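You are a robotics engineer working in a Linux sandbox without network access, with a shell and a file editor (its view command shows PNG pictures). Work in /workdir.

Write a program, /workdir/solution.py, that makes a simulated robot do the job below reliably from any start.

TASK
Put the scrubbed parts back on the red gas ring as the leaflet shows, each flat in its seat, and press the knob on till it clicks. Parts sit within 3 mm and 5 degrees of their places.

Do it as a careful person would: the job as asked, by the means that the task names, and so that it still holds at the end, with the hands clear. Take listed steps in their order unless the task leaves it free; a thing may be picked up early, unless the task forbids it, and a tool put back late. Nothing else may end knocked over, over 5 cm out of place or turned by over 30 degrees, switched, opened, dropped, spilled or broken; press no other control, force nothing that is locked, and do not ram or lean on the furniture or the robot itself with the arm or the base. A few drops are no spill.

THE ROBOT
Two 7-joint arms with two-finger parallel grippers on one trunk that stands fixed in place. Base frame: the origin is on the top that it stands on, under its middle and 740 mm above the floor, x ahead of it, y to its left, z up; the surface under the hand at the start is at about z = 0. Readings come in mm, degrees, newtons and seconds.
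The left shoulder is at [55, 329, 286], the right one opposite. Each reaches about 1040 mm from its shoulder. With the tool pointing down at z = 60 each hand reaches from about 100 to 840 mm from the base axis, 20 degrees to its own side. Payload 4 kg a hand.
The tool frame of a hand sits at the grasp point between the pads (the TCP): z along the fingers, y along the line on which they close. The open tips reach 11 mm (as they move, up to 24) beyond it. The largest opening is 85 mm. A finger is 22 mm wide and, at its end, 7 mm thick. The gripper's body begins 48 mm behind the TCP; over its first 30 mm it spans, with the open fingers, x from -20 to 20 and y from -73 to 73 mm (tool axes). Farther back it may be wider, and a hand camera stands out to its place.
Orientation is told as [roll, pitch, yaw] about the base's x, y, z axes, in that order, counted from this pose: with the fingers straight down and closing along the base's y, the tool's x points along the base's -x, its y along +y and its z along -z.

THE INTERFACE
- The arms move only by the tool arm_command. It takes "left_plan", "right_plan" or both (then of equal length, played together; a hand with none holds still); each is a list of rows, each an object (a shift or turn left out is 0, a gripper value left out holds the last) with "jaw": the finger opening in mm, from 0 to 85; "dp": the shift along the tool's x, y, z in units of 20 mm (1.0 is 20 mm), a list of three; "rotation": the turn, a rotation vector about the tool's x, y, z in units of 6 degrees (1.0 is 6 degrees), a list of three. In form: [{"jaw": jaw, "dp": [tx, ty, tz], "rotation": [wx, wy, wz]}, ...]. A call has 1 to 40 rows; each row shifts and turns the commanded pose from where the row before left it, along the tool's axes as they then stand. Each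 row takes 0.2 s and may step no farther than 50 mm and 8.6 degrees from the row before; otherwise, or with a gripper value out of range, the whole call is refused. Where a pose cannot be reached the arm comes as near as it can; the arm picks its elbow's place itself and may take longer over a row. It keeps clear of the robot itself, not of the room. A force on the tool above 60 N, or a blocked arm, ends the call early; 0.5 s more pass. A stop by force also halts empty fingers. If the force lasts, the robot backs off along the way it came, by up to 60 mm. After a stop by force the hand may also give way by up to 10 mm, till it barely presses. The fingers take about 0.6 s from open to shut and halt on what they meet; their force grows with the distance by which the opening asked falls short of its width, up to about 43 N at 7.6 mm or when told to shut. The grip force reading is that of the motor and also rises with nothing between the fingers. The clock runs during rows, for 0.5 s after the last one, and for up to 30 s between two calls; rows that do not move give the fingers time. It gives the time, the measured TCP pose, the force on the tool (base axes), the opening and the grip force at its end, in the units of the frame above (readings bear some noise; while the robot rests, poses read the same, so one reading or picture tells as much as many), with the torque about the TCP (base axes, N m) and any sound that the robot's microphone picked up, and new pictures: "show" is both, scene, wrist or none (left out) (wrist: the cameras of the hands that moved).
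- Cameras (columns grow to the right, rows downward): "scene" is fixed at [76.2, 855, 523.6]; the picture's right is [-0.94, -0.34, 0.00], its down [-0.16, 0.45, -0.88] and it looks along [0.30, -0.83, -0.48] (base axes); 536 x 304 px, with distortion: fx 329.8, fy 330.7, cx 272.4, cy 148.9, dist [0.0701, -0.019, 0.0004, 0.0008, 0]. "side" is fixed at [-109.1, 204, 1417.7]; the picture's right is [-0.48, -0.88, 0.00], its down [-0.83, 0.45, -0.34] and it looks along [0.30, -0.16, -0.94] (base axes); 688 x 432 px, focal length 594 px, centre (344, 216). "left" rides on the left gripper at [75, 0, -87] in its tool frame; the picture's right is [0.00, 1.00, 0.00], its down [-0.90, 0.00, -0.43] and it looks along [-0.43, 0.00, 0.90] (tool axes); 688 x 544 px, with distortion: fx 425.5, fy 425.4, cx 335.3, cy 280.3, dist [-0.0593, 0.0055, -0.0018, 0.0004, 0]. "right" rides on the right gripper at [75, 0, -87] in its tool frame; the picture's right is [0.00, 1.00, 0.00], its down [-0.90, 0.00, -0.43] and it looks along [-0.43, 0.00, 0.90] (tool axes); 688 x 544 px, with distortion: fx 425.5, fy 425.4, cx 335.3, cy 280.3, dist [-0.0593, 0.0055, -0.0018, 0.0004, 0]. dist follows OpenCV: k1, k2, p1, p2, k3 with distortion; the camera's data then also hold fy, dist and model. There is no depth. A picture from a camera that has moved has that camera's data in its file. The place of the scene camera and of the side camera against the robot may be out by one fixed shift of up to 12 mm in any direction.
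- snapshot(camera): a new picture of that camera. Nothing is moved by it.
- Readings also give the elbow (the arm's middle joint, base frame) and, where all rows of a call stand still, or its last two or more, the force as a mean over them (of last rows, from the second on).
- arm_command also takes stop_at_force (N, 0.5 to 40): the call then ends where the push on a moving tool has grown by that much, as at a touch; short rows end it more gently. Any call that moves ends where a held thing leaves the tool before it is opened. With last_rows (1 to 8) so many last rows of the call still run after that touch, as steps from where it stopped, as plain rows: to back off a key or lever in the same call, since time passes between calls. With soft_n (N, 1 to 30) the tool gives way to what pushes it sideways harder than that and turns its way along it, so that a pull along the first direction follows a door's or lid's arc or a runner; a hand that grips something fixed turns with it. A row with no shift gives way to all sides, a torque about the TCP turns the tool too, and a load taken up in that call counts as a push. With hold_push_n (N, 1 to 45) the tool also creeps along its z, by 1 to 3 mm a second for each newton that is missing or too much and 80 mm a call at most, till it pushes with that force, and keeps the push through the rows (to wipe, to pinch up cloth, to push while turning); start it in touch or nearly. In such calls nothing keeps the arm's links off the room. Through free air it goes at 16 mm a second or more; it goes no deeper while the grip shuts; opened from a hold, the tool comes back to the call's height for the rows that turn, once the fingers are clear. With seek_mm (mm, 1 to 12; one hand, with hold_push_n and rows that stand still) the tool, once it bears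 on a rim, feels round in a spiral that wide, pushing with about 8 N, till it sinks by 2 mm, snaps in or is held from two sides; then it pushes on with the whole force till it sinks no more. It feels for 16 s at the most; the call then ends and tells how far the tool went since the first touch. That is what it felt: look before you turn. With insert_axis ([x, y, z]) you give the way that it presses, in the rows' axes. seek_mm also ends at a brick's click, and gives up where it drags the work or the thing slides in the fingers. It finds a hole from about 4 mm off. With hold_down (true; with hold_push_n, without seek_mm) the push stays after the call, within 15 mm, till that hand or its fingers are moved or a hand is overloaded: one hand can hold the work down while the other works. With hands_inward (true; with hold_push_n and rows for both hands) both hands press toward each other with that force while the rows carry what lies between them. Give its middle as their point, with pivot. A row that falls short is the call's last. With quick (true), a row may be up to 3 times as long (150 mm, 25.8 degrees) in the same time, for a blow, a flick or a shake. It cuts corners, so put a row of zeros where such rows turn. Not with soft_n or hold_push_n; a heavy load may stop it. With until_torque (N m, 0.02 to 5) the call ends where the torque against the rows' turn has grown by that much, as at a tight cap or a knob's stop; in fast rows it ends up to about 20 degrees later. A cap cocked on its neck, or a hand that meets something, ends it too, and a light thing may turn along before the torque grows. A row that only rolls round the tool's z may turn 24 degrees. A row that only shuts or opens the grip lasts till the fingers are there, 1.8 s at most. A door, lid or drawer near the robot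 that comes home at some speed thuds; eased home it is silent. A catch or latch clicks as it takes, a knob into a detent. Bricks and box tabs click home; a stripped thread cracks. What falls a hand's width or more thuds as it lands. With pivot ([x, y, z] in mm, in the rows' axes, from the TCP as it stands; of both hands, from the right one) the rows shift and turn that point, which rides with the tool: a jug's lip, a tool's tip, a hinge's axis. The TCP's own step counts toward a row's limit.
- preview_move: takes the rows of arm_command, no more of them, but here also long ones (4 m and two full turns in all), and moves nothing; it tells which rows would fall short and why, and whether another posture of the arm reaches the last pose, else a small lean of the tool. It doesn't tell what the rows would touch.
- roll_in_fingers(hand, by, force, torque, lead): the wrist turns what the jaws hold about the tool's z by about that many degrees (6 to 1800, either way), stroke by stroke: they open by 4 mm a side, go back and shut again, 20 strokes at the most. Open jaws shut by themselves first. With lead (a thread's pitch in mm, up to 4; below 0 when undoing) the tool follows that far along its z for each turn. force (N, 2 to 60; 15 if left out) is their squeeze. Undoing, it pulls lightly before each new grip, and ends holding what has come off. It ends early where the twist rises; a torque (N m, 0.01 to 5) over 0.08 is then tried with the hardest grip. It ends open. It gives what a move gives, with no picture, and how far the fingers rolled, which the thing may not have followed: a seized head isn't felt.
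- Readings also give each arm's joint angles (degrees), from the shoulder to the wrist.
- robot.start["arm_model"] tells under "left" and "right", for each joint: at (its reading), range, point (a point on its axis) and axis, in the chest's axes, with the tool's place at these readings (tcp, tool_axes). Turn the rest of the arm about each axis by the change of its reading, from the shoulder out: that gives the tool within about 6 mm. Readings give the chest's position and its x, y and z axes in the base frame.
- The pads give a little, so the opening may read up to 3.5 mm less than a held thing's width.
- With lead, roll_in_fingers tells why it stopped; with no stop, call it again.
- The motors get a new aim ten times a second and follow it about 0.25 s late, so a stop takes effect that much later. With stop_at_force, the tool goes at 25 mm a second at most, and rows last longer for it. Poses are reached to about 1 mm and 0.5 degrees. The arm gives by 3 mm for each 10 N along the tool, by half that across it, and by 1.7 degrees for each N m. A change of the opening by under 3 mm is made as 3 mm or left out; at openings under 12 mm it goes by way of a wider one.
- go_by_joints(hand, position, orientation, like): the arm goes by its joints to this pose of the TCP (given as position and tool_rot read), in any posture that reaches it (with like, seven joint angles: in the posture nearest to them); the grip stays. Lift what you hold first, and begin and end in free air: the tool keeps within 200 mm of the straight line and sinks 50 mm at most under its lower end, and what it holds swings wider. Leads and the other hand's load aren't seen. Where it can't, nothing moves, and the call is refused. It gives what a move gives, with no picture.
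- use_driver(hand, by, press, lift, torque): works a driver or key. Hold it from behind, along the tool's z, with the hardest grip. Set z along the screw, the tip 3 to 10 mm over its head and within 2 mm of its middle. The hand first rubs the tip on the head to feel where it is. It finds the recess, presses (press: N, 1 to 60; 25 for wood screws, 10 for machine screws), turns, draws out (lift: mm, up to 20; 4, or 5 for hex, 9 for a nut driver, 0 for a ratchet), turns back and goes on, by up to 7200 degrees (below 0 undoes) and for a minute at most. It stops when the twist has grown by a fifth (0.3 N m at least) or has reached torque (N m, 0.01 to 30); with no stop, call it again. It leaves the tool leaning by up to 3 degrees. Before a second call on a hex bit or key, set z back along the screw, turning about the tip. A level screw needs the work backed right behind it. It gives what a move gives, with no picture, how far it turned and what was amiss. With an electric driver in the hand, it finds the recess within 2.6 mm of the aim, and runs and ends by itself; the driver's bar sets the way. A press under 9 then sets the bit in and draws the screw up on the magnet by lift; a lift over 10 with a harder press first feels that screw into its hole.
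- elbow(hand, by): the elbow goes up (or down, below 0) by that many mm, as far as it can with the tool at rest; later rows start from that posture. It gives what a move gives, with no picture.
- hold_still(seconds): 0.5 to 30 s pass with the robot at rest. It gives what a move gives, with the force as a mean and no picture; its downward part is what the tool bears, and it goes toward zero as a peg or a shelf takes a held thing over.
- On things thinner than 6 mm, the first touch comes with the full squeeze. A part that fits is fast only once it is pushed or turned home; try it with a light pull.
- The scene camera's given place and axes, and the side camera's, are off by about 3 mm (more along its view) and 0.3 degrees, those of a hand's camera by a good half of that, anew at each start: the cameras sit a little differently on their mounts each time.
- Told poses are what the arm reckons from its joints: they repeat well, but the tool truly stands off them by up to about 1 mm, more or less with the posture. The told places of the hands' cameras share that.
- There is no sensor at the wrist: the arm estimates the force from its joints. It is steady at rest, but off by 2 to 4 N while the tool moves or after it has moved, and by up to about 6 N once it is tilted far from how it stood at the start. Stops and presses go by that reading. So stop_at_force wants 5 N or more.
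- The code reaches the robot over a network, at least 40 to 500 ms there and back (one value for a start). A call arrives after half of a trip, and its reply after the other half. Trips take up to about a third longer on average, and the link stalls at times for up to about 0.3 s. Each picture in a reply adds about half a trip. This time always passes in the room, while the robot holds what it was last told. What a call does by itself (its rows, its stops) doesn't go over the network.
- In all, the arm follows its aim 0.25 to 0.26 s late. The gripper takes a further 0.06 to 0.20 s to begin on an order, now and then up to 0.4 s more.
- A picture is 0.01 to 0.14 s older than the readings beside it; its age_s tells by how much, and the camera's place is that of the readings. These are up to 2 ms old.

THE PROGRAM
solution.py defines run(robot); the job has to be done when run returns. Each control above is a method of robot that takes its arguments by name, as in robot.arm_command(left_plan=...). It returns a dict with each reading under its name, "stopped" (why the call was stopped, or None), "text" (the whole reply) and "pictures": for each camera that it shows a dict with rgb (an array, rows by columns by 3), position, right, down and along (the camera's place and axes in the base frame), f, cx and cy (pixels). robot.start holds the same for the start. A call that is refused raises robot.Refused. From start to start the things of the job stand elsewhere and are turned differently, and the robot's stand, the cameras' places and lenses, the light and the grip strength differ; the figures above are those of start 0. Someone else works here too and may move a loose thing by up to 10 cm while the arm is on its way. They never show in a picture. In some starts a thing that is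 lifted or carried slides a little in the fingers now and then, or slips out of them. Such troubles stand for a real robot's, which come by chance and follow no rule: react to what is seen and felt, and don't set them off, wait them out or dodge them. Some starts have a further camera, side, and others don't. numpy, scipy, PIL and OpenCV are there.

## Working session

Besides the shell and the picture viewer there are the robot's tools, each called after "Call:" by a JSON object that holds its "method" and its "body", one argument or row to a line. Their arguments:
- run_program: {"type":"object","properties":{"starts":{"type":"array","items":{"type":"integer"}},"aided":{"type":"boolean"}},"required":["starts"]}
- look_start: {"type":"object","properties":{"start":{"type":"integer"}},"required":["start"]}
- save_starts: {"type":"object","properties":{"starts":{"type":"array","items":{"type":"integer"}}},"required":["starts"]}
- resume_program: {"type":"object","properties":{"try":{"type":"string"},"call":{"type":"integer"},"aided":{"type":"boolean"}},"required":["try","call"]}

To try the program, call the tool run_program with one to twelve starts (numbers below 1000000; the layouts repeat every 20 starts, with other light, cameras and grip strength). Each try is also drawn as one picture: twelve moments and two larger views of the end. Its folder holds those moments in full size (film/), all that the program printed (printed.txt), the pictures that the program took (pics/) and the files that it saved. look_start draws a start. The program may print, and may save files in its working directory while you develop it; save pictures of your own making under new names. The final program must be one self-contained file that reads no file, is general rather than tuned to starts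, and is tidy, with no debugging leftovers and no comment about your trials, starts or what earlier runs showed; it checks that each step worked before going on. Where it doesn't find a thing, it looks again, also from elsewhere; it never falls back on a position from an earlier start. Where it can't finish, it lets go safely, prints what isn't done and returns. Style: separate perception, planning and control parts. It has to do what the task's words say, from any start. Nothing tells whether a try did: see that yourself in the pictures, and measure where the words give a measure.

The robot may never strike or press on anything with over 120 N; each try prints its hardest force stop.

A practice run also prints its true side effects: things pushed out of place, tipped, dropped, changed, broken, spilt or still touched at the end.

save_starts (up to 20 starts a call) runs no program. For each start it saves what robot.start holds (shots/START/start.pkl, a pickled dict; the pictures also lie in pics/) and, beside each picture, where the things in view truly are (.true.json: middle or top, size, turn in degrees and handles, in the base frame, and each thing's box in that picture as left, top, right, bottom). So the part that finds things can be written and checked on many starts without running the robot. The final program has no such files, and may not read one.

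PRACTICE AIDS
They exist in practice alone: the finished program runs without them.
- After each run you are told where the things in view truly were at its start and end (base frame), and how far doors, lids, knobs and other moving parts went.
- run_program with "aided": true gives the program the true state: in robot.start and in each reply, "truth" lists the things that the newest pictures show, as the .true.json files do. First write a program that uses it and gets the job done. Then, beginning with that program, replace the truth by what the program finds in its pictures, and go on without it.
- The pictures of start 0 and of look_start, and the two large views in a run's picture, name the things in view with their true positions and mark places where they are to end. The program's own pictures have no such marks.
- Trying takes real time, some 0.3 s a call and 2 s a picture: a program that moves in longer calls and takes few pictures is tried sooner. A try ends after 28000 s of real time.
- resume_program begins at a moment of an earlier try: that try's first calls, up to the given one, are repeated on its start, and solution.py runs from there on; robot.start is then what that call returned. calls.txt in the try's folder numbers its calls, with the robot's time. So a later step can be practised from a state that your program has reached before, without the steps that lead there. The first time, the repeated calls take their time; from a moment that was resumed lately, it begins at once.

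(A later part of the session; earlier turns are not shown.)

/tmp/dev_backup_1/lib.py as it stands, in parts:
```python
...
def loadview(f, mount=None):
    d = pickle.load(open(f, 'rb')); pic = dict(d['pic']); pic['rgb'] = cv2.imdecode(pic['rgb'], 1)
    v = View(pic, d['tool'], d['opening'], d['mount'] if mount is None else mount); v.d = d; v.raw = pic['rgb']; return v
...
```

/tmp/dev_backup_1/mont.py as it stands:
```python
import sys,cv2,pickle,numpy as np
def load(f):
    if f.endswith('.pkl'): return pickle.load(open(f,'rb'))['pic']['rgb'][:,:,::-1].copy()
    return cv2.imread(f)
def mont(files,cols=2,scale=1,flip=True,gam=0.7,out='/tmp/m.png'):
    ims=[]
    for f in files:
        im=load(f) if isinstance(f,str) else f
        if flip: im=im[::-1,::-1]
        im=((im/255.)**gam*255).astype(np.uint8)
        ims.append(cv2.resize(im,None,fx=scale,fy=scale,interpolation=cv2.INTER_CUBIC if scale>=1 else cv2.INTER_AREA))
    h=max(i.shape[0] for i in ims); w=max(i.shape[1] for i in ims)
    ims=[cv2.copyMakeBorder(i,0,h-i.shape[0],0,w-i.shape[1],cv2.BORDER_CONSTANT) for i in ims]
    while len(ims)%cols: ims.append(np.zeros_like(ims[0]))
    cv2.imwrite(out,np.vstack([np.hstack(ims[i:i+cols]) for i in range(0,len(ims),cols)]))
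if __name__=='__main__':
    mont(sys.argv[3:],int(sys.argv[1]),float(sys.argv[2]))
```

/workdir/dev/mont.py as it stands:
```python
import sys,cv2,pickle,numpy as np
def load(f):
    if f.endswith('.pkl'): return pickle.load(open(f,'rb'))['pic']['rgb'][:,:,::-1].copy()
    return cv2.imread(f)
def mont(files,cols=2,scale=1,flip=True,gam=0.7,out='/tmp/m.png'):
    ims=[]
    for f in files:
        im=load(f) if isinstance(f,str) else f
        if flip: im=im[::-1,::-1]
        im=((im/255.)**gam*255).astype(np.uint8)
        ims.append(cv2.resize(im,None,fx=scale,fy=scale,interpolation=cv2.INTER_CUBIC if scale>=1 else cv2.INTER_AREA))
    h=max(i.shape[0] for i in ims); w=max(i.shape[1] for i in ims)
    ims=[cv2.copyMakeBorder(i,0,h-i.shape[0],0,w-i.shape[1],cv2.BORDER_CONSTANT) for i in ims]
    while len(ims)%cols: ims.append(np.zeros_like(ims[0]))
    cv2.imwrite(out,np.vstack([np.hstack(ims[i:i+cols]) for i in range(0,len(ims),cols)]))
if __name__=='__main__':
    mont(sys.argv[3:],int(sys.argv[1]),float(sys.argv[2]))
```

Call:
{"method": "run_program", "body": {
  "starts": [22,24,25,14],
  "aided": true
}}

```text
start 22: the program ran to its end; ended at 436 s after 180 calls; force stops 0; side effects: none; picture: runs/016_start22/film.png
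truly, at the start (base frame, mm): gas ring middle [384.0, 108.0, 40.0], turned -89.0 degrees; drip dish middle [419.0, 378.0, 11.0], turned -94.0 degrees; burner base middle [240.0, 364.0, 22.0], turned -94.0 degrees; large crown middle [236.0, -186.0, 13.0], turned -76.0 degrees; cover ring middle [267.0, -307.0, 9.0], turned -76.0 degrees; small crown middle [474.0, 498.0, 17.0], turned -94.0 degrees; burner cap middle [409.0, 502.0, 9.0], turned -94.0 degrees; pan support middle [423.0, -205.0, 42.0], turned -76.0 degrees; pot trivet middle [262.0, 481.0, 12.0], turned -94.0 degrees; control knob middle [352.0, 505.0, 14.0], turned -94.0 degrees; burner tray middle [343.0, 418.0, 9.0], turned -94.0 degrees; gas ring leaflet middle [649.0, 86.0, 133.0], turned -90.0 degrees; trivet tray middle [354.0, -223.0, 7.0], turned -76.0 degrees
truly, at the end (base frame, mm): gas ring middle [384.0, 108.0, 40.0], turned -89.0 degrees; drip dish middle [399.0, 107.0, 69.0], turned -89.0 degrees; burner base middle [399.0, 107.0, 84.0], turned -89.0 degrees; large crown middle [398.0, 109.0, 94.0], turned -88.0 degrees; cover ring middle [399.0, 109.0, 104.0], turned -90.0 degrees; small crown middle [398.0, 108.0, 105.0], turned -89.0 degrees; burner cap middle [399.0, 108.0, 118.0], turned -89.0 degrees; pan support middle [398.0, 108.0, 100.0], turned -89.0 degrees; pot trivet middle [398.0, 108.0, 140.0], turned -89.0 degrees; control knob middle [268.0, 105.0, 72.0], turned -89.0 degrees; orange cloth middle [363.0, -470.0, 26.0], its own corners [[437.0, -507.0, 3.0], [354.0, -423.0, 3.0], [266.0, -415.0, 3.0], [362.0, -594.0, 3.0]], 28% lying open; burner tray middle [343.0, 418.0, 9.0], turned -94.0 degrees; soap box middle [230.0, -640.0, 17.0], turned -86.0 degrees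; steel wool box middle [140.0, -640.0, 20.0], turned -93.0 degrees; trivet tray middle [354.0, -223.0, 7.0], turned -76.0 degrees; polish tin middle [50.0, -650.0, 16.0], turned -90.0 degrees
truly, parts that move: brown carton left top flap turns from 90 (shut) to 0 (open) degrees: 0 at the start, 0 to 0 on the way, 0 at the end
Setback: stopped in row 4 (left hand): the held thing left the tool; the commanded pose is now the measured one
All parts are seated and the knob has clicked on.

start 24: the program ran to its end; ended at 373 s after 162 calls; force stops 0; side effects: none; picture: runs/016_start24/film.png
truly, at the start (base frame, mm): gas ring middle [362.0, 25.0, 40.0], turned -92.0 degrees; drip dish middle [448.0, 275.0, 11.0], turned -90.0 degrees; burner base middle [270.0, 250.0, 22.0], turned -90.0 degrees; large crown middle [245.0, -229.0, 13.0], turned -88.0 degrees; cover ring middle [250.0, -353.0, 9.0], turned -88.0 degrees; small crown middle [495.0, 398.0, 17.0], turned -90.0 degrees; burner cap middle [430.0, 398.0, 9.0], turned -90.0 degrees; pan support middle [424.0, -287.0, 42.0], turned -88.0 degrees; pot trivet middle [285.0, 368.0, 12.0], turned -90.0 degrees; control knob middle [373.0, 398.0, 14.0], turned -90.0 degrees; gas ring leaflet middle [649.0, -14.0, 133.0], turned -90.0 degrees; burner tray middle [370.0, 310.0, 9.0], turned -90.0 degrees; trivet tray middle [352.0, -290.0, 7.0], turned -88.0 degrees
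truly, at the end (base frame, mm): gas ring middle [362.0, 25.0, 40.0], turned -92.0 degrees; drip dish middle [377.0, 25.0, 69.0], turned -93.0 degrees; burner base middle [376.0, 24.0, 84.0], turned -92.0 degrees; large crown middle [377.0, 25.0, 94.0], turned -89.0 degrees; cover ring middle [377.0, 26.0, 104.0], turned -92.0 degrees; small crown middle [376.0, 24.0, 105.0], turned -91.0 degrees; burner cap middle [376.0, 24.0, 118.0], turned -92.0 degrees; pan support middle [376.0, 25.0, 100.0], turned -91.0 degrees; pot trivet middle [376.0, 25.0, 140.0], turned -91.0 degrees; control knob middle [246.0, 29.0, 72.0], turned -93.0 degrees; orange cloth middle [363.0, -570.0, 26.0], its own corners [[437.0, -607.0, 3.0], [354.0, -523.0, 3.0], [266.0, -515.0, 3.0], [362.0, -694.0, 3.0]], 28% lying open; burner tray middle [372.0, 308.0, 9.0], turned -91.0 degrees; trivet tray middle [352.0, -290.0, 7.0], turned -88.0 degrees; soap box middle [230.0, -740.0, 17.0], turned -86.0 degrees; steel wool box middle [140.0, -740.0, 20.0], turned -93.0 degrees; polish tin middle [50.0, -750.0, 16.0], turned -90.0 degrees
All parts are seated and the knob has clicked on.

start 25: the program ran to its end; ended at 541 s after 229 calls; force stops 0; side effects: none; picture: runs/016_start25/film.png
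truly, at the start (base frame, mm): gas ring middle [372.0, 12.0, 40.0], turned -91.0 degrees; drip dish middle [438.0, 297.0, 11.0], turned -86.0 degrees; burner base middle [262.0, 259.0, 22.0], turned -86.0 degrees; large crown middle [242.0, -255.0, 13.0], turned -82.0 degrees; cover ring middle [259.0, -379.0, 9.0], turned -82.0 degrees; small crown middle [476.0, 423.0, 17.0], turned -86.0 degrees; burner cap middle [412.0, 418.0, 9.0], turned -86.0 degrees; pan support middle [426.0, -297.0, 42.0], turned -82.0 degrees; pot trivet middle [269.0, 378.0, 12.0], turned -86.0 degrees; control knob middle [355.0, 414.0, 14.0], turned -86.0 degrees; gas ring leaflet middle [649.0, -14.0, 133.0], turned -90.0 degrees; burner tray middle [358.0, 326.0, 9.0], turned -86.0 degrees; trivet tray middle [355.0, -306.0, 7.0], turned -82.0 degrees
truly, at the end (base frame, mm): gas ring middle [372.0, 12.0, 40.0], turned -91.0 degrees; drip dish middle [386.0, 11.0, 69.0], turned -92.0 degrees; burner base middle [385.0, 11.0, 84.0], turned -91.0 degrees; large crown middle [385.0, 11.0, 94.0], turned -92.0 degrees; cover ring middle [386.0, 12.0, 104.0], turned -92.0 degrees; small crown middle [386.0, 11.0, 105.0], turned -91.0 degrees; burner cap middle [386.0, 11.0, 118.0], turned -90.0 degrees; pan support middle [386.0, 12.0, 100.0], turned -91.0 degrees; pot trivet middle [387.0, 11.0, 140.0], turned -91.0 degrees; control knob middle [256.0, 14.0, 72.0], turned -91.0 degrees; orange cloth middle [363.0, -570.0, 26.0], its own corners [[437.0, -607.0, 3.0], [354.0, -523.0, 3.0], [266.0, -515.0, 3.0], [362.0, -694.0, 3.0]], 28% lying open; burner tray middle [358.0, 326.0, 9.0], turned -86.0 degrees; trivet tray middle [355.0, -306.0, 7.0], turned -82.0 degrees; soap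 box middle [230.0, -740.0, 17.0], turned -86.0 degrees; steel wool box middle [140.0, -740.0, 20.0], turned -93.0 degrees
Setback: the drip dish isn't in the fingers as it should be
Setback: the pan support can't be seated as it is held
Setback: stopped in row 9 (right hand): the held thing left the tool; the commanded pose is now the measured one
All parts are seated and the knob has clicked on.

start 14: the program ran to its end; ended at 456 s after 166 calls; force stops 0; side effects: none; picture: runs/016_start14/film.png
truly, at the start (base frame, mm): gas ring middle [366.0, 18.0, 40.0], turned -92.0 degrees; drip dish middle [419.0, 285.0, 11.0], turned -97.0 degrees; burner base middle [239.0, 283.0, 22.0], turned -97.0 degrees; large crown middle [243.0, -260.0, 13.0], turned -80.0 degrees; cover ring middle [265.0, -383.0, 9.0], turned -80.0 degrees; small crown middle [481.0, 401.0, 17.0], turned -97.0 degrees; burner cap middle [416.0, 410.0, 9.0], turned -97.0 degrees; pan support middle [429.0, -293.0, 42.0], turned -80.0 degrees; pot trivet middle [269.0, 398.0, 12.0], turned -97.0 degrees; control knob middle [360.0, 417.0, 14.0], turned -97.0 degrees; gas ring leaflet middle [649.0, -14.0, 133.0], turned -90.0 degrees; burner tray middle [346.0, 330.0, 9.0], turned -97.0 degrees; trivet tray middle [358.0, -306.0, 7.0], turned -80.0 degrees
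truly, at the end (base frame, mm): gas ring middle [366.0, 18.0, 40.0], turned -92.0 degrees; drip dish middle [381.0, 18.0, 69.0], turned -92.0 degrees; burner base middle [380.0, 17.0, 84.0], turned -91.0 degrees; large crown middle [380.0, 17.0, 94.0], turned -91.0 degrees; cover ring middle [380.0, 18.0, 104.0], turned -93.0 degrees; small crown middle [381.0, 17.0, 105.0], turned -95.0 degrees; burner cap middle [380.0, 17.0, 118.0], turned -92.0 degrees; pan support middle [380.0, 19.0, 100.0], turned -92.0 degrees; pot trivet middle [380.0, 19.0, 140.0], turned -92.0 degrees; control knob middle [250.0, 22.0, 72.0], turned -93.0 degrees; orange cloth middle [363.0, -570.0, 26.0], its own corners [[437.0, -607.0, 3.0], [354.0, -523.0, 3.0], [266.0, -515.0, 3.0], [362.0, -694.0, 3.0]], 28% lying open; burner tray middle [346.0, 330.0, 9.0], turned -97.0 degrees; trivet tray middle [358.0, -306.0, 7.0], turned -80.0 degrees; soap box middle [230.0, -740.0, 17.0], turned -86.0 degrees; steel wool box middle [140.0, -740.0, 20.0], turned -93.0 degrees; polish tin middle [50.0, -750.0, 16.0], turned -90.0 degrees
Setback: the large crown isn't where it was
All parts are seated and the knob has clicked on.
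```

```bash
cd /workdir; f=runs/016_start25/log.txt; grep -n "PRINT" $f; n=$(grep -n "PRINT Setback: the drip" $f | head -1 | cut -d: -f1); sed -n "$((n-16)),$((n+22))p" $f | sed 's/J \[[^]]*\]//' | cut -c1-220
```

```text
94:PRINT Setback: the drip dish isn't in the fingers as it should be
365:PRINT Setback: the pan support can't be seated as it is held
435:PRINT Setback: stopped in row 9 (right hand): the held thing left the tool; the commanded pose is now the measured one
637:PRINT All parts are seated and the knob has clicked on.
  [l t=79.7 [349.4, 380.5, 240.5] [-0.2, 10.1, 104.8] err [-0.6, 0.5, 0.5, -0.0, 0.1, -0.0] F [-0.8, -0.2, 2.7] jaw 85.1 0.0    ]
  [l t=83.4 [359.0, 292.1, 130.4] [-0.5, -0.2, 93.7] err [0.2, 0.8, 0.4, 0.3, -0.5, -0.1] F [-0.8, -0.3, 2.4] jaw 19.2 0.1    ]
  [view 16 left t=83.4 cpu=16] TRUE drip dish [438.0, 297.0, 11.0] tilt 0
    fit drip dish 0.8 0.77 126 [438.25 296.3    3.53] yaw 3.75 tilt 0.10 [ 0.05 -0.11 -0.16  0.05 -0.12  0.  ]
  [l t=85.1 [358.0, 290.7, 52.8] [0.1, 0.1, 93.7] err [-0.7, -0.4, -0.9, -0.1, 0.2, -0.1] F [0.5, 0.1, 1.1] jaw 19.2 0.1    ]
  [view 17 left t=85.1 cpu=16] TRUE drip dish [438.0, 297.0, 11.0] tilt 0
    fit drip dish 0.65 0.59 54 [438.14 296.29   3.81] yaw 3.75 tilt 0.11 [-0.11 -0.01  0.27 -0.01  0.21  0.  ]
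  [l t=87.1 [359.3, 291.3, 32.9] [0.1, 0.1, 93.7] err [0.5, 0.2, 0.7, -0.1, -0.0, -0.1] F [-2.0, -1.9, 2.1] jaw 19.2 0.0    ]
  [l t=88.5 [359.3, 291.2, 32.9] [0.0, 0.2, 94.1] err [0.0, -0.1, 0.0, -0.1, -0.1, 0.4] F [-1.8, -0.4, 1.4] jaw 8.9 22.5    ]
== lift drip dish
  [l t=89.9 [359.1, 291.1, 107.2] [0.2, 0.1, 94.2] err [-0.2, -0.1, 0.2, 0.1, 0.2, 0.1] F [0.1, -0.8, 1.5] jaw 8.9 22.8    ]
  [view 18 left t=89.9 cpu=16] TRUE drip dish [438.0, 297.0, 79.0] tilt 5
    held drip dish 0.58 [436.97 296.61  72.06] yaw 4.20 tilt 4.53 [-1.42 -0.26 -6.57  0.28  4.33 -0.  ]
  [l t=94.2 [304.0, 13.5, 170.6] [-4.4, 0.6, 88.5] err [-1.1, 0.2, -0.3, -0.0, -0.1, -0.2] F [0.2, 2.4, 1.9] jaw 8.5 22.2    ]
  [view 19 left t=94.2 cpu=16] TRUE drip dish [378.0, 11.0, 122.0] tilt 20
    held drip dish 0.24 [383.91   9.31 141.52] yaw -1.48 tilt 6.03 [-0.68 -1.63 -0.32  5.13 -3.09 -0.  ]
PRINT Setback: the drip dish isn't in the fingers as it should be
== set_down
  [l t=95.8 [304.1, 13.9, 170.7] [-4.4, 0.6, 88.5] err [0.1, 0.4, 0.1, 0.0, 0.0, 0.0] F [0.1, 2.4, 1.8] jaw 8.5 22.8    ]
== lift drip dish
  [l t=96.7 [304.1, 13.9, 170.7] [-4.4, 0.6, 88.5] err [0.0, 0.0, 0.0, 0.0, 0.0, 0.0] F [0.2, 2.3, 1.8] jaw 8.5 22.8    ]
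  [view 20 left t=96.7 cpu=17] TRUE drip dish [378.0, 12.0, 123.0] tilt 20
    held drip dish 0.21 [383.73   9.49 142.21] yaw -1.47 tilt 3.75 [-0.95 -1.85  0.27  2.38 -2.8  -0.  ]
  [l t=101.3 [352.6, 357.0, 158.2] [-3.9, 0.6, 45.2] err [-0.5, 0.0, -0.2, 0.3, 0.3, 0.2] F [-0.5, -2.1, 0.4] jaw 8.5 23.0    ]
  [view 21 left t=101.3 cpu=18] TRUE drip dish [403.0, 306.0, 106.0] tilt 23
    held drip dish 0.19 [405.6  300.48 127.57] yaw -44.76 tilt 1.82 [-3.71  0.43 -1.17  1.54 -0.34  0.01]
  [l t=109.2 [351.4, 355.5, 34.0] [-4.1, 0.7, 45.2] err [-1.2, -1.5, 34.0, -0.2, -0.1, 0.0] F [-0.9, 1.1, 3.2] jaw 8.9 22.8  stopped in row 34 (left hand): the force on the tool changed by as much as was asked; the   ]
== release drip dish
  [l t=110.5 [351.4, 355.5, 33.9] [-4.1, 0.7, 45.2] err [0.0, 0.0, -0.1, 0.0, 0.0, 0.0] F [-1.0, 1.1, 3.1] jaw 12.9 0.1    ]
  [l t=111.9 [351.2, 355.4, 52.2] [-4.1, 0.7, 45.2] err [-0.2, -0.1, 0.3, 0.0, 0.0, 0.0] F [-0.9, -0.4, 2.1] jaw 12.9 0.1    ]
  [l t=113.3 [351.4, 355.9, 80.9] [-4.2, 0.5, 45.2] err [0.0, 0.4, -1.0, 0.1, -0.2, 0.0] F [0.1, -0.5, 3.0] jaw 84.7 0.0    ]
  [view 22 left t=113.3 cpu=18] TRUE drip dish [409.0, 298.0, 11.0] tilt 0
    fit drip dish 0.75 0.72 100 [408.58 298.22   3.81] yaw -44.77 tilt 0.07 [ 0.43 -0.21 -1.01 -0.11 -0.16  0.  ]
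== inspect
  [l t=117.0 [340.9, 12.0, 233.2] [-0.1, -9.9, -0.4] err [-1.2, 0.3, 1.5, -0.1, 0.1, -0.4] F [-1.6, -1.2, 0.7] jaw 84.7 0.2    ]
  [l t=117.8 [340.9, 12.3, 233.3] [-0.1, -9.9, -0.3] err [0.0, 0.3, 0.1, -0.0, -0.0, 0.1] F [-1.7, -1.3, 0.9] jaw 84.7 0.0    ]
  [view 23 left t=117.8 cpu=19] TRUE drip dish [409.0, 298.0, 11.0] tilt 0
  [l t=120.6 [388.3, 58.2, 222.0] [0.0, 20.2, 60.2] err [0.8, -0.1, -0.2, -0.2, 0.1, 0.2] F [-1.5, -0.7, 2.0] jaw 84.7 0.1    ]
  [l t=121.4 [388.2, 58.1, 222.4] [-0.1, 20.2, 60.1] err [-0.1, -0.1, 0.4, -0.0, -0.1, -0.1] F [-1.7, -0.8, 2.0] jaw 84.7 0.1    ]
```

```bash
cd /workdir; f=runs/016_start25/log.txt; n=$(grep -n "PRINT Setback: the pan" $f | head -1 | cut -d: -f1); sed -n "$((n-18)),$((n+75))p" $f | sed 's/J \[[^]]*\]//; s/err \[[^]]*\]//' | grep -v "misfit\|    ring" | cut -c1-200
```

```text
== install pan support
PLAN pan support right part [ 426.3  -295.85    3.85] yaw 7.56 tilt 0.05 tool yaw -82 slant 0 lean 0 open 18.5 True 0.0s
  [l t=292.6 [348.7, 500.0, 238.4] [0.1, 0.0, 80.1]  F [-0.9, -0.8, 1.2] jaw 84.7 0.1    ]
  [r t=295.0 [433.3, -342.0, 129.7] [-0.1, 0.0, -82.7]  F [-0.7, 0.0, 1.6] jaw 18.9 0.1    ]
  [view 68 right t=295.0 cpu=32] TRUE pan support [426.0, -297.0, 42.0] tilt 0
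    fit pan support 0.88 0.79 164 [ 426.55 -296.06    3.84] yaw 7.54 tilt 0.02 [ 0.25 -0.21 -0.02 -0.03  0.05 -0.02]
  [r t=296.1 [432.5, -342.5, 116.0] [0.0, -0.1, -82.2]  F [1.3, -1.4, 1.4] jaw 18.9 0.0    ]
  [view 69 right t=296.1 cpu=33] TRUE pan support [426.0, -297.0, 42.0] tilt 0
    fit pan support 0.89 0.8 158 [ 426.35 -296.14    3.68] yaw 7.56 tilt 0.02 [-0.2  -0.08 -0.15 -0.   -0.    0.02]
  [r t=298.7 [432.2, -342.7, 80.5] [-0.1, -0.1, -82.2]  F [-0.1, -0.9, 1.1] jaw 18.9 0.1    ]
  [r t=300.1 [432.3, -342.7, 80.7] [0.0, -0.1, -82.6]  F [0.4, -1.0, 1.0] jaw 7.8 23.1    ]
== lift pan support
  [r t=302.9 [432.5, -343.5, 156.0] [0.2, 0.1, -82.7]  F [0.1, -0.2, -4.7] jaw 7.8 22.7    ]
  [view 70 right t=302.9 cpu=33] TRUE pan support [427.0, -297.0, 117.0] tilt 0
    held pan support 0.86 [ 427.13 -296.76   79.2 ] yaw 7.28 tilt 0.26 [ 0.35 -0.05  0.39 -0.11 -0.08 -0.02]
  [r t=314.6 [383.4, -35.7, 250.1] [-0.6, 0.3, -91.0]  F [0.4, -2.2, -4.0] jaw 7.8 22.5    ]
  [view 71 right t=314.6 cpu=33] TRUE pan support [383.0, -22.0, 190.0] tilt 49
    held pan support 0.78 [382.45 -50.54 164.93] yaw -0.82 tilt 48.75 [ -1.31 -62.15  -8.53 -48.91   0.83   0.42]
PRINT Setback: the pan support can't be seated as it is held
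== set_down
  [r t=320.9 [383.4, -35.6, 250.1] [-0.6, 0.3, -91.0]  F [0.2, -2.0, -4.0] jaw 7.8 22.7    ]
== lift pan support
  [r t=321.9 [383.4, -35.6, 250.1] [-0.6, 0.3, -91.0]  F [0.4, -1.9, -4.0] jaw 7.8 23.2    ]
  [view 72 right t=321.9 cpu=38] TRUE pan support [383.0, -22.0, 190.0] tilt 49
    held pan support 0.78 [382.47 -50.52 165.  ] yaw -0.81 tilt 48.74 [ 0.02 -0.08  0.06  0.01  0.01  0.01]
  [r t=332.2 [314.8, -364.6, 250.8] [0.4, 46.5, -89.4]  F [1.0, -2.5, -0.4] jaw 7.8 22.9    ]
  [view 73 right t=332.2 cpu=39] TRUE pan support [315.0, -341.0, 202.0] tilt 46
    held pan support 0.77 [ 314.84 -368.28  175.36] yaw 0.08 tilt 45.75 [ -0.24 -54.77  -5.76 -43.22   0.13  -0.24]
  [r t=340.6 [315.0, -361.8, 173.9] [-0.1, 47.1, -90.3]  F [2.1, -3.9, -1.8] jaw 7.8 22.8    ]
  [r t=343.4 [315.2, -362.2, 137.9] [-0.1, 47.2, -90.3]  F [2.4, -4.4, -0.6] jaw 7.8 23.0  stopped in row 11 (right hand): the force on the tool changed by as much as was asked; the  ]
== release pan support
  [r t=345.0 [315.2, -362.1, 137.8] [-0.1, 47.2, -90.3]  F [2.5, -4.1, 2.3] jaw 11.1 0.1    ]
  [r t=346.9 [314.6, -362.4, 168.0] [0.0, 47.1, -90.3]  F [1.1, -3.9, 2.7] jaw 11.1 0.1    ]
  [r t=348.4 [315.7, -361.6, 198.9] [0.1, 47.0, -89.8]  F [2.7, -5.3, 2.4] jaw 85.1 0.1    ]
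  [view 74 right t=348.4 cpu=43] TRUE pan support [315.0, -387.0, 40.0] tilt 1
    fit pan support 0.19 0.27 -45 [ 315.55 -366.61   62.53] yaw 0.32 tilt 45.19 [ 0.79 -1.65  0.1  -0.13  0.28  0.51]
== search pan support
  [r t=351.4 [330.1, -308.2, 222.6] [-0.3, -9.7, -104.9]  F [0.2, -0.4, 1.3] jaw 85.1 0.1    ]
  [r t=352.2 [329.9, -308.4, 222.4] [-0.3, -9.6, -104.9]  F [0.2, -0.3, 1.2] jaw 85.1 0.0    ]
  [view 75 right t=352.2 cpu=43] TRUE pan support [315.0, -387.0, 40.0] tilt 1
  [r t=354.6 [299.4, -422.1, 222.1] [0.0, 20.0, -105.3]  F [-0.7, -1.7, 2.1] jaw 85.1 0.1    ]
  [r t=355.4 [299.4, -421.8, 222.2] [0.0, 20.0, -105.2]  F [-0.6, -1.6, 2.4] jaw 85.1 0.1    ]
  [view 76 right t=355.4 cpu=43] TRUE pan support [315.0, -387.0, 40.0] tilt 1
  [r t=358.5 [370.7, -349.8, 222.3] [0.2, -10.1, -164.9]  F [1.3, -1.5, 0.2] jaw 85.1 0.0    ]
  [r t=359.2 [370.6, -349.9, 222.4] [0.2, -10.0, -164.9]  F [1.1, -1.5, 0.2] jaw 85.1 0.0    ]
  [view 77 right t=359.2 cpu=43] TRUE pan support [315.0, -387.0, 40.0] tilt 1
    fit pan support 0.84 0.74 658 [ 314.89 -385.34    1.56] yaw -0.01 tilt 1.40 [-1.87  1.62 -5.14  1.39  0.11 -0.01]
    fit pan support 0.84 0.74 658 [ 314.88 -385.34    1.55] yaw -0.01 tilt 1.40 [-0. -0. -0. -0. -0. -0.]
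    fit pan support 0.58 0.29 328 [ 315.13 -386.97   69.81] yaw 17.32 tilt 178.61 [ 2.38 -0.01 -5.89  1.37  0.21 -0.01]
  BOOK pan support [ 314.88 -385.34    1.55] yaw -0.01 tilt 1.40
== inspect
  [r t=370.5 [342.9, 12.1, 231.5] [-0.1, -10.2, -0.2]  F [-1.0, -0.5, 0.7] jaw 85.1 0.1    ]
  [r t=371.3 [343.0, 11.7, 231.6] [0.0, -10.2, -0.3]  F [-1.0, -0.7, 0.7] jaw 85.1 0.1    ]
  [view 78 right t=371.3 cpu=49] TRUE pan support [315.0, -387.0, 40.0] tilt 1
  [r t=374.1 [387.7, -35.5, 221.4] [0.1, 20.1, -59.8]  F [0.9, -0.8, 0.9] jaw 85.1 0.0    ]
  [r t=374.9 [387.5, -35.3, 221.3] [0.1, 20.0, -59.7]  F [1.1, -0.8, 0.7] jaw 85.1 0.1    ]
  [view 79 right t=374.9 cpu=49] TRUE pan support [315.0, -387.0, 40.0] tilt 1
  [r t=377.7 [370.0, 28.4, 232.2] [0.1, -10.2, -120.0]  F [-0.4, 1.2, 0.0] jaw 85.1 0.0    ]
  [r t=378.4 [370.0, 28.3, 232.2] [0.0, -10.2, -119.9]  F [-0.3, 1.4, 0.0] jaw 85.1 0.1    ]
  [view 80 right t=378.4 cpu=49] TRUE pan support [315.0, -387.0, 40.0] tilt 1
    fit burner cap 0.7 0.64 88 [386.18  11.09 112.24] yaw -0.92 tilt 0.53 [ 0.1   0.49 -0.76  0.13 -0.51 -0.  ]
    fit cover ring 0.71 0.68 228 [385.75  12.47  98.17] yaw -1.57 tilt 0.14 [ 0.55  0.67 -0.83  0.14  0.   -0.  ]
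    fit drip dish 0.84 0.81 327 [386.05  11.78  61.42] yaw -1.37 tilt 0.10 [ 0.07  0.63 -0.58 -0.1   0.01 -0.  ]
== install pan support
PLAN pan support right part [ 314.88 -385.34    1.55] yaw -0.01 tilt 1.40 tool yaw -90 slant 1 lean 0 open 18.5 True 0.0s
  [r t=383.6 [312.8, -435.6, 129.3] [-0.2, 1.5, -90.3]  F [-1.2, -0.9, 1.2] jaw 18.5 0.1    ]
  [view 81 right t=383.6 cpu=50] TRUE pan support [315.0, -387.0, 40.0] tilt 1
    fit pan support 0.85 0.71 153 [ 315.02 -385.27    2.12] yaw 0.00 tilt 1.44 [ 0.14  0.07  0.57  0.05 -0.09  0.02]
  [r t=384.7 [314.9, -435.5, 112.2] [-0.1, 1.5, -89.8]  F [0.4, -0.2, 0.6] jaw 18.5 0.1    ]
  [view 82 right t=384.7 cpu=51] TRUE pan support [315.0, -387.0, 40.0] tilt 1
    fit pan support 0.85 0.7 143 [ 315.08 -385.38    1.81] yaw -0.00 tilt 1.48 [ 0.05 -0.11 -0.31  0.04 -0.03 -0.01]
  [r t=387.4 [315.9, -433.6, 78.2] [-0.1, 1.5, -90.3]  F [-0.1, -1.1, 1.0] jaw 18.5 0.1    ]
  [r t=388.9 [315.6, -433.6, 79.1] [0.0, 1.5, -90.1]  F [-0.8, -0.9, 2.3] jaw 8.1 22.9    ]
== lift pan support
  [r t=391.0 [316.0, -434.0, 142.8] [0.1, 1.4, -90.2]  F [-1.0, -0.7, 0.5] jaw 0.0 17.1  stopped in row 9 (right hand): the held thing left the tool; the commanded pose is now the  ]
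PRINT Setback: stopped in row 9 (right hand): the held thing left the tool; the commanded pose is now the measured one
== set_down
  [r t=392.0 [315.8, -433.9, 142.4] [-0.1, 1.5, -90.3]  F [-0.5, -0.8, 1.0] jaw 0.0 16.9    ]
== search pan support
  [r t=394.2 [331.1, -327.7, 222.5] [0.1, -10.2, -104.8]  F [0.8, 0.0, 0.4] jaw 85.1 0.1    ]
  [r t=395.0 [331.0, -328.0, 222.5] [0.1, -10.1, -104.8]  F [0.6, -0.3, 0.1] jaw 85.1 0.0    ]
```

```bash
cd /workdir; f=runs/016_start25/log.txt; grep -n "TRUE pan support\|held pan\|PLAN pan\|== lift pan" $f | tail -22 | cut -c1-150; echo; grep -n "TRUE drip\|held drip\|PLAN drip" $f | cut -c1-170 | tail -22; for r in runs/016_*; do echo $r; grep -A1 "== lift" $r/log.txt | grep -o "jaw.*" | tr '\n' ' ' | sed 's/J \[[^]]*\]//g; s/ *\]//g'; echo; grep "held pan\|held drip" $r/log.txt | cut -c1-100; done
```

```text
426:  [view 81 right t=383.6 cpu=50] TRUE pan support [315.0, -387.0, 40.0] tilt 1
429:  [view 82 right t=384.7 cpu=51] TRUE pan support [315.0, -387.0, 40.0] tilt 1
433:== lift pan support
441:  [view 83 right t=395.0 cpu=51] TRUE pan support [313.0, -393.0, 40.0] tilt 1
444:  [view 84 right t=398.2 cpu=51] TRUE pan support [313.0, -393.0, 40.0] tilt 1
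447:  [view 85 right t=402.1 cpu=51] TRUE pan support [313.0, -393.0, 40.0] tilt 1
456:  [view 86 right t=414.6 cpu=57] TRUE pan support [313.0, -393.0, 40.0] tilt 1
459:  [view 87 right t=418.2 cpu=57] TRUE pan support [313.0, -393.0, 40.0] tilt 1
462:  [view 88 right t=421.8 cpu=57] TRUE pan support [313.0, -393.0, 40.0] tilt 1
480:PLAN pan support right part [ 313.43 -392.02    1.66] yaw -1.49 tilt 1.49 tool yaw -91 slant 1 lean 0 open 18.5 True 0.0s
482:  [view 89 right t=426.8 cpu=58] TRUE pan support [313.0, -393.0, 40.0] tilt 1
485:  [view 90 right t=427.8 cpu=58] TRUE pan support [313.0, -393.0, 40.0] tilt 1
489:== lift pan support
491:  [view 91 right t=434.8 cpu=58] TRUE pan support [315.0, -394.0, 118.0] tilt 1
492:    held pan support 0.87 [ 314.67 -393.43   79.15] yaw -1.65 tilt 0.82 [ 0.02 -0.38 -0.24  0.02  0.04 -0.05]
494:  [view 92 right t=449.1 cpu=58] TRUE pan support [384.0, 9.0, 213.0] tilt 0
495:    held pan support 0.86 [384.05   9.76 175.08] yaw -1.07 tilt 0.07 [-0.11  0.05 -0.05 -0.28  0.03 -0.01]
499:  [view 93 right t=454.7 cpu=59] TRUE pan support [385.0, 12.0, 108.0] tilt 0
500:    held pan support 0.87 [385.18  12.11  69.93] yaw -1.10 tilt 0.06 [ 0.43 -0.16  0.05 -0.1  -0.05 -0.03]
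504:  [view 94 right t=457.7 cpu=59] TRUE pan support [386.0, 12.0, 100.0] tilt 0
505:    held pan support 0.83 [386.29  11.93  62.07] yaw -1.04 tilt 0.04 [ 0.01 -0.48 -0.21 -0.27 -0.02  0.05]
512:  [view 95 right t=463.5 cpu=59] TRUE pan support [386.0, 12.0, 100.0] tilt 0

92:  [view 19 left t=94.2 cpu=16] TRUE drip dish [378.0, 11.0, 122.0] tilt 20
93:    held drip dish 0.24 [383.91   9.31 141.52] yaw -1.48 tilt 6.03 [-0.68 -1.63 -0.32  5.13 -3.09 -0.  ]
99:  [view 20 left t=96.7 cpu=17] TRUE drip dish [378.0, 12.0, 123.0] tilt 20
100:    held drip dish 0.21 [383.73   9.49 142.21] yaw -1.47 tilt 3.75 [-0.95 -1.85  0.27  2.38 -2.8  -0.  ]
102:  [view 21 left t=101.3 cpu=18] TRUE drip dish [403.0, 306.0, 106.0] tilt 23
103:    held drip dish 0.19 [405.6  300.48 127.57] yaw -44.76 tilt 1.82 [-3.71  0.43 -1.17  1.54 -0.34  0.01]
109:  [view 22 left t=113.3 cpu=18] TRUE drip dish [409.0, 298.0, 11.0] tilt 0
114:  [view 23 left t=117.8 cpu=19] TRUE drip dish [409.0, 298.0, 11.0] tilt 0
117:  [view 24 left t=121.4 cpu=19] TRUE drip dish [409.0, 298.0, 11.0] tilt 0
120:  [view 25 left t=125.1 cpu=19] TRUE drip dish [409.0, 298.0, 11.0] tilt 0
123:PLAN drip dish left part [408.58 298.22   3.81] yaw -44.77 tilt 0.07 tool yaw 45 slant 0 lean 0 open 19.5 True 0.8s
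125:  [view 26 left t=129.8 cpu=20] TRUE drip dish [409.0, 298.0, 11.0] tilt 0
128:  [view 27 left t=131.5 cpu=20] TRUE drip dish [409.0, 298.0, 11.0] tilt 0
134:  [view 28 left t=136.7 cpu=20] TRUE drip dish [407.0, 299.0, 90.0] tilt 5
135:    held drip dish 0.6 [406.75 298.91  82.96] yaw -44.57 tilt 4.61 [-1.44  0.65 -6.37  2.82  3.4   0.34]
137:  [view 29 left t=141.5 cpu=21] TRUE drip dish [386.0, 12.0, 149.0] tilt 0
138:    held drip dish 0.55 [385.87  11.4  142.48] yaw -1.30 tilt 0.24 [-0.2   0.13 -0.2   0.41  0.22  0.  ]
142:  [view 30 left t=143.8 cpu=21] TRUE drip dish [385.0, 12.0, 89.0] tilt 1
143:    held drip dish 0.63 [384.18  11.46  82.38] yaw -1.30 tilt 0.29 [-0.3   0.16 -0.2  -0.17  0.15 -0.  ]
147:  [view 31 left t=148.2 cpu=22] TRUE drip dish [386.0, 11.0, 69.0] tilt 0
148:    held drip dish 0.56 [385.63  10.77  62.03] yaw -1.40 tilt 0.32 [ 0.06 -0.09  0.01 -0.19  0.17  0.  ]
155:  [view 32 left t=152.4 cpu=22] TRUE drip dish [386.0, 11.0, 69.0] tilt 0
runs/016_start14
jaw 8.9 38.4 jaw 29.7 38.5 jaw 15.7 38.9 jaw 18.1 39.1 jaw 34.0 38.8 jaw 38.9 39.0 jaw 7.6 38.6 jaw 8.9 38.3 jaw 35.9 38.4 
    held drip dish 0.57 [417.41 286.28 105.98] yaw -6.78 tilt 4.45 [-1.29  0.01 -5.06  0.3   4.25  0
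    held drip dish 0.59 [379.44  18.39 141.08] yaw -1.90 tilt 0.16 [ 0.19  0.11 -0.24  0.3   0.01  0
    held drip dish 0.65 [379.98  17.96  83.24] yaw -1.90 tilt 0.08 [-0.36  0.07 -0.24 -0.15  0.1  -0
    held drip dish 0.52 [380.36  18.26  62.66] yaw -2.53 tilt 0.44 [ 0.18  0.1   0.14 -0.34 -0.14 -0
    held pan support 0.87 [ 430.66 -300.31   73.13] yaw 10.54 tilt 6.79 [ 1.85 -8.68 -5.38 -6.77 -1.
    held pan support 0.86 [379.92  17.88 174.27] yaw -1.91 tilt 0.15 [-0.28  0.07 -0.34 -0.07  0.04 
    held pan support 0.86 [380.96  19.05  70.25] yaw -1.91 tilt 0.16 [ 0.23 -0.23 -0.12 -0.03 -0.08 
    held pan support 0.84 [379.86  19.37  62.28] yaw -1.84 tilt 0.05 [-0.2   0.35  0.11 -0.01  0.06 
runs/016_start22
jaw 8.7 22.7 jaw 29.6 22.6 jaw 15.6 23.1 jaw 18.8 22.5 jaw 33.6 22.6 jaw 38.8 22.8 jaw 7.6 22.4 jaw 0.0 16.8  stopped in row 4 (left hand): the held thing left the tool; the commanded pose is now the jaw 8.0 23.2 jaw 35.9 22.6 
    held drip dish 0.64 [417.88 377.97 106.16] yaw -3.78 tilt 4.06 [-1.42  0.03 -5.4   0.44  4.12 -0
    held drip dish 0.68 [398.91 107.09 141.31] yaw 1.52 tilt 0.42 [ 0.06  0.18  0.13 -0.12  0.16 -0.
    held drip dish 0.6 [397.74 109.67  83.64] yaw 1.52 tilt 0.27 [-0.01 -0.27 -0.23 -0.31  0.02 -0. 
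    held drip dish 0.56 [398.56 107.35  62.44] yaw 1.02 tilt 0.46 [-0.03 -0.01 -0.4  -0.42 -0.03 -0.
    held pan support 0.85 [ 425.83 -203.88   79.6 ] yaw 14.35 tilt 0.47 [ 0.6   0.56 -0.13  0.03 -0.
    held pan support 0.86 [398.1  107.39 170.95] yaw 1.35 tilt 0.25 [-0.11 -0.31 -0.34 -0.25  0.05  
    held pan support 0.84 [398.36 107.06  69.3 ] yaw 1.31 tilt 0.28 [ 0.26 -0.03  0.05 -0.03 -0.01 -
    held pan support 0.82 [398.83 108.5   62.14] yaw 1.04 tilt 0.03 [-0.09 -0.84 -0.52 -0.52 -0.02  
runs/016_start24
jaw 8.9 29.7 jaw 30.0 29.7 jaw 14.8 29.8 jaw 18.5 30.1 jaw 33.7 30.0 jaw 37.7 30.0 jaw 7.8 29.6 jaw 8.1 29.7 jaw 35.9 29.3 
    held drip dish 0.59 [449.   273.97 107.07] yaw 0.05 tilt 3.87 [-0.65 -0.15 -4.96  0.37  4.17  0.
    held drip dish 0.65 [376.4   25.31 139.24] yaw -1.43 tilt 0.50 [-0.35 -0.07 -0.66  0.09  0.07  0
    held drip dish 0.63 [377.04  25.3   83.75] yaw -1.82 tilt 0.22 [ 0.15 -0.14 -0.04 -0.38  0.11  0
    held drip dish 0.63 [377.4   24.35  63.08] yaw -1.92 tilt 0.63 [-0.18  0.25  0.39 -0.24 -0.14  0
    held pan support 0.84 [ 422.59 -288.27   79.26] yaw 2.14 tilt 0.46 [-0.31 -0.36  0.14  0.05 -0.0
    held pan support 0.86 [376.92  24.11 174.43] yaw -1.36 tilt 0.22 [ 0.16  0.05 -0.18 -0.17 -0.01 
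    held pan support 0.86 [375.97  23.45  68.79] yaw -1.84 tilt 0.26 [-0.29 -0.06 -0.28 -0.09  0.04 
    held pan support 0.81 [375.58  24.82  62.03] yaw -1.39 tilt 0.21 [-0.02 -0.49  0.06 -0.18 -0.06 
runs/016_start25
jaw 8.9 22.8 jaw 8.5 22.8 jaw 8.9 22.5 jaw 30.0 22.4 jaw 15.5 22.8 jaw 18.1 23.3 jaw 34.0 23.4 jaw 38.5 22.6 jaw 7.8 22.7 jaw 7.8 23.2 jaw 0.0 17.1  stopped in row 9 (right hand): the held thing left the tool; the commanded pose is now the jaw 7.8 22.8 jaw 8.9 23.2 jaw 35.9 22.5 
    held drip dish 0.58 [436.97 296.61  72.06] yaw 4.20 tilt 4.53 [-1.42 -0.26 -6.57  0.28  4.33 -0.
    held drip dish 0.24 [383.91   9.31 141.52] yaw -1.48 tilt 6.03 [-0.68 -1.63 -0.32  5.13 -3.09 -0
    held drip dish 0.21 [383.73   9.49 142.21] yaw -1.47 tilt 3.75 [-0.95 -1.85  0.27  2.38 -2.8  -0
    held drip dish 0.19 [405.6  300.48 127.57] yaw -44.76 tilt 1.82 [-3.71  0.43 -1.17  1.54 -0.34  
    held drip dish 0.6 [406.75 298.91  82.96] yaw -44.57 tilt 4.61 [-1.44  0.65 -6.37  2.82  3.4   0
    held drip dish 0.55 [385.87  11.4  142.48] yaw -1.30 tilt 0.24 [-0.2   0.13 -0.2   0.41  0.22  0
    held drip dish 0.63 [384.18  11.46  82.38] yaw -1.30 tilt 0.29 [-0.3   0.16 -0.2  -0.17  0.15 -0
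    held drip dish 0.56 [385.63  10.77  62.03] yaw -1.40 tilt 0.32 [ 0.06 -0.09  0.01 -0.19  0.17  0
    held pan support 0.86 [ 427.13 -296.76   79.2 ] yaw 7.28 tilt 0.26 [ 0.35 -0.05  0.39 -0.11 -0.0
    held pan support 0.78 [382.45 -50.54 164.93] yaw -0.82 tilt 48.75 [ -1.31 -62.15  -8.53 -48.91  
    held pan support 0.78 [382.47 -50.52 165.  ] yaw -0.81 tilt 48.74 [ 0.02 -0.08  0.06  0.01  0.01
    held pan support 0.77 [ 314.84 -368.28  175.36] yaw 0.08 tilt 45.75 [ -0.24 -54.77  -5.76 -43.22
    held pan support 0.87 [ 314.67 -393.43   79.15] yaw -1.65 tilt 0.82 [ 0.02 -0.38 -0.24  0.02  0.
    held pan support 0.86 [384.05   9.76 175.08] yaw -1.07 tilt 0.07 [-0.11  0.05 -0.05 -0.28  0.03 
    held pan support 0.87 [385.18  12.11  69.93] yaw -1.10 tilt 0.06 [ 0.43 -0.16  0.05 -0.1  -0.05 
    held pan support 0.83 [386.29  11.93  62.07] yaw -1.04 tilt 0.04 [ 0.01 -0.48 -0.21 -0.27 -0.02 
```

```bash
cd /workdir/dev; cat > t23.py <<'EOF'
from lib import *
import sys
ims=[]
for a in sys.argv[1:]:
    v=loadview('/workdir/runs/'+a+'.pkl'); im=np.clip(v.raw/np.percentile(v.raw,99),0,1)**.7*255
    ims.append(np.ascontiguousarray(im[::-1,::-1,::-1].astype(np.uint8)))
while len(ims)%2: ims.append(ims[0]*0)
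cv2.imwrite('/tmp/m.png', np.vstack([np.hstack(ims[i:i+2]) for i in range(0,len(ims),2)]))
EOF
python3 t23.py 016_start25/v018 016_start25/v019 016_start25/v070 016_start25/v071
```

```text
(no output)
```

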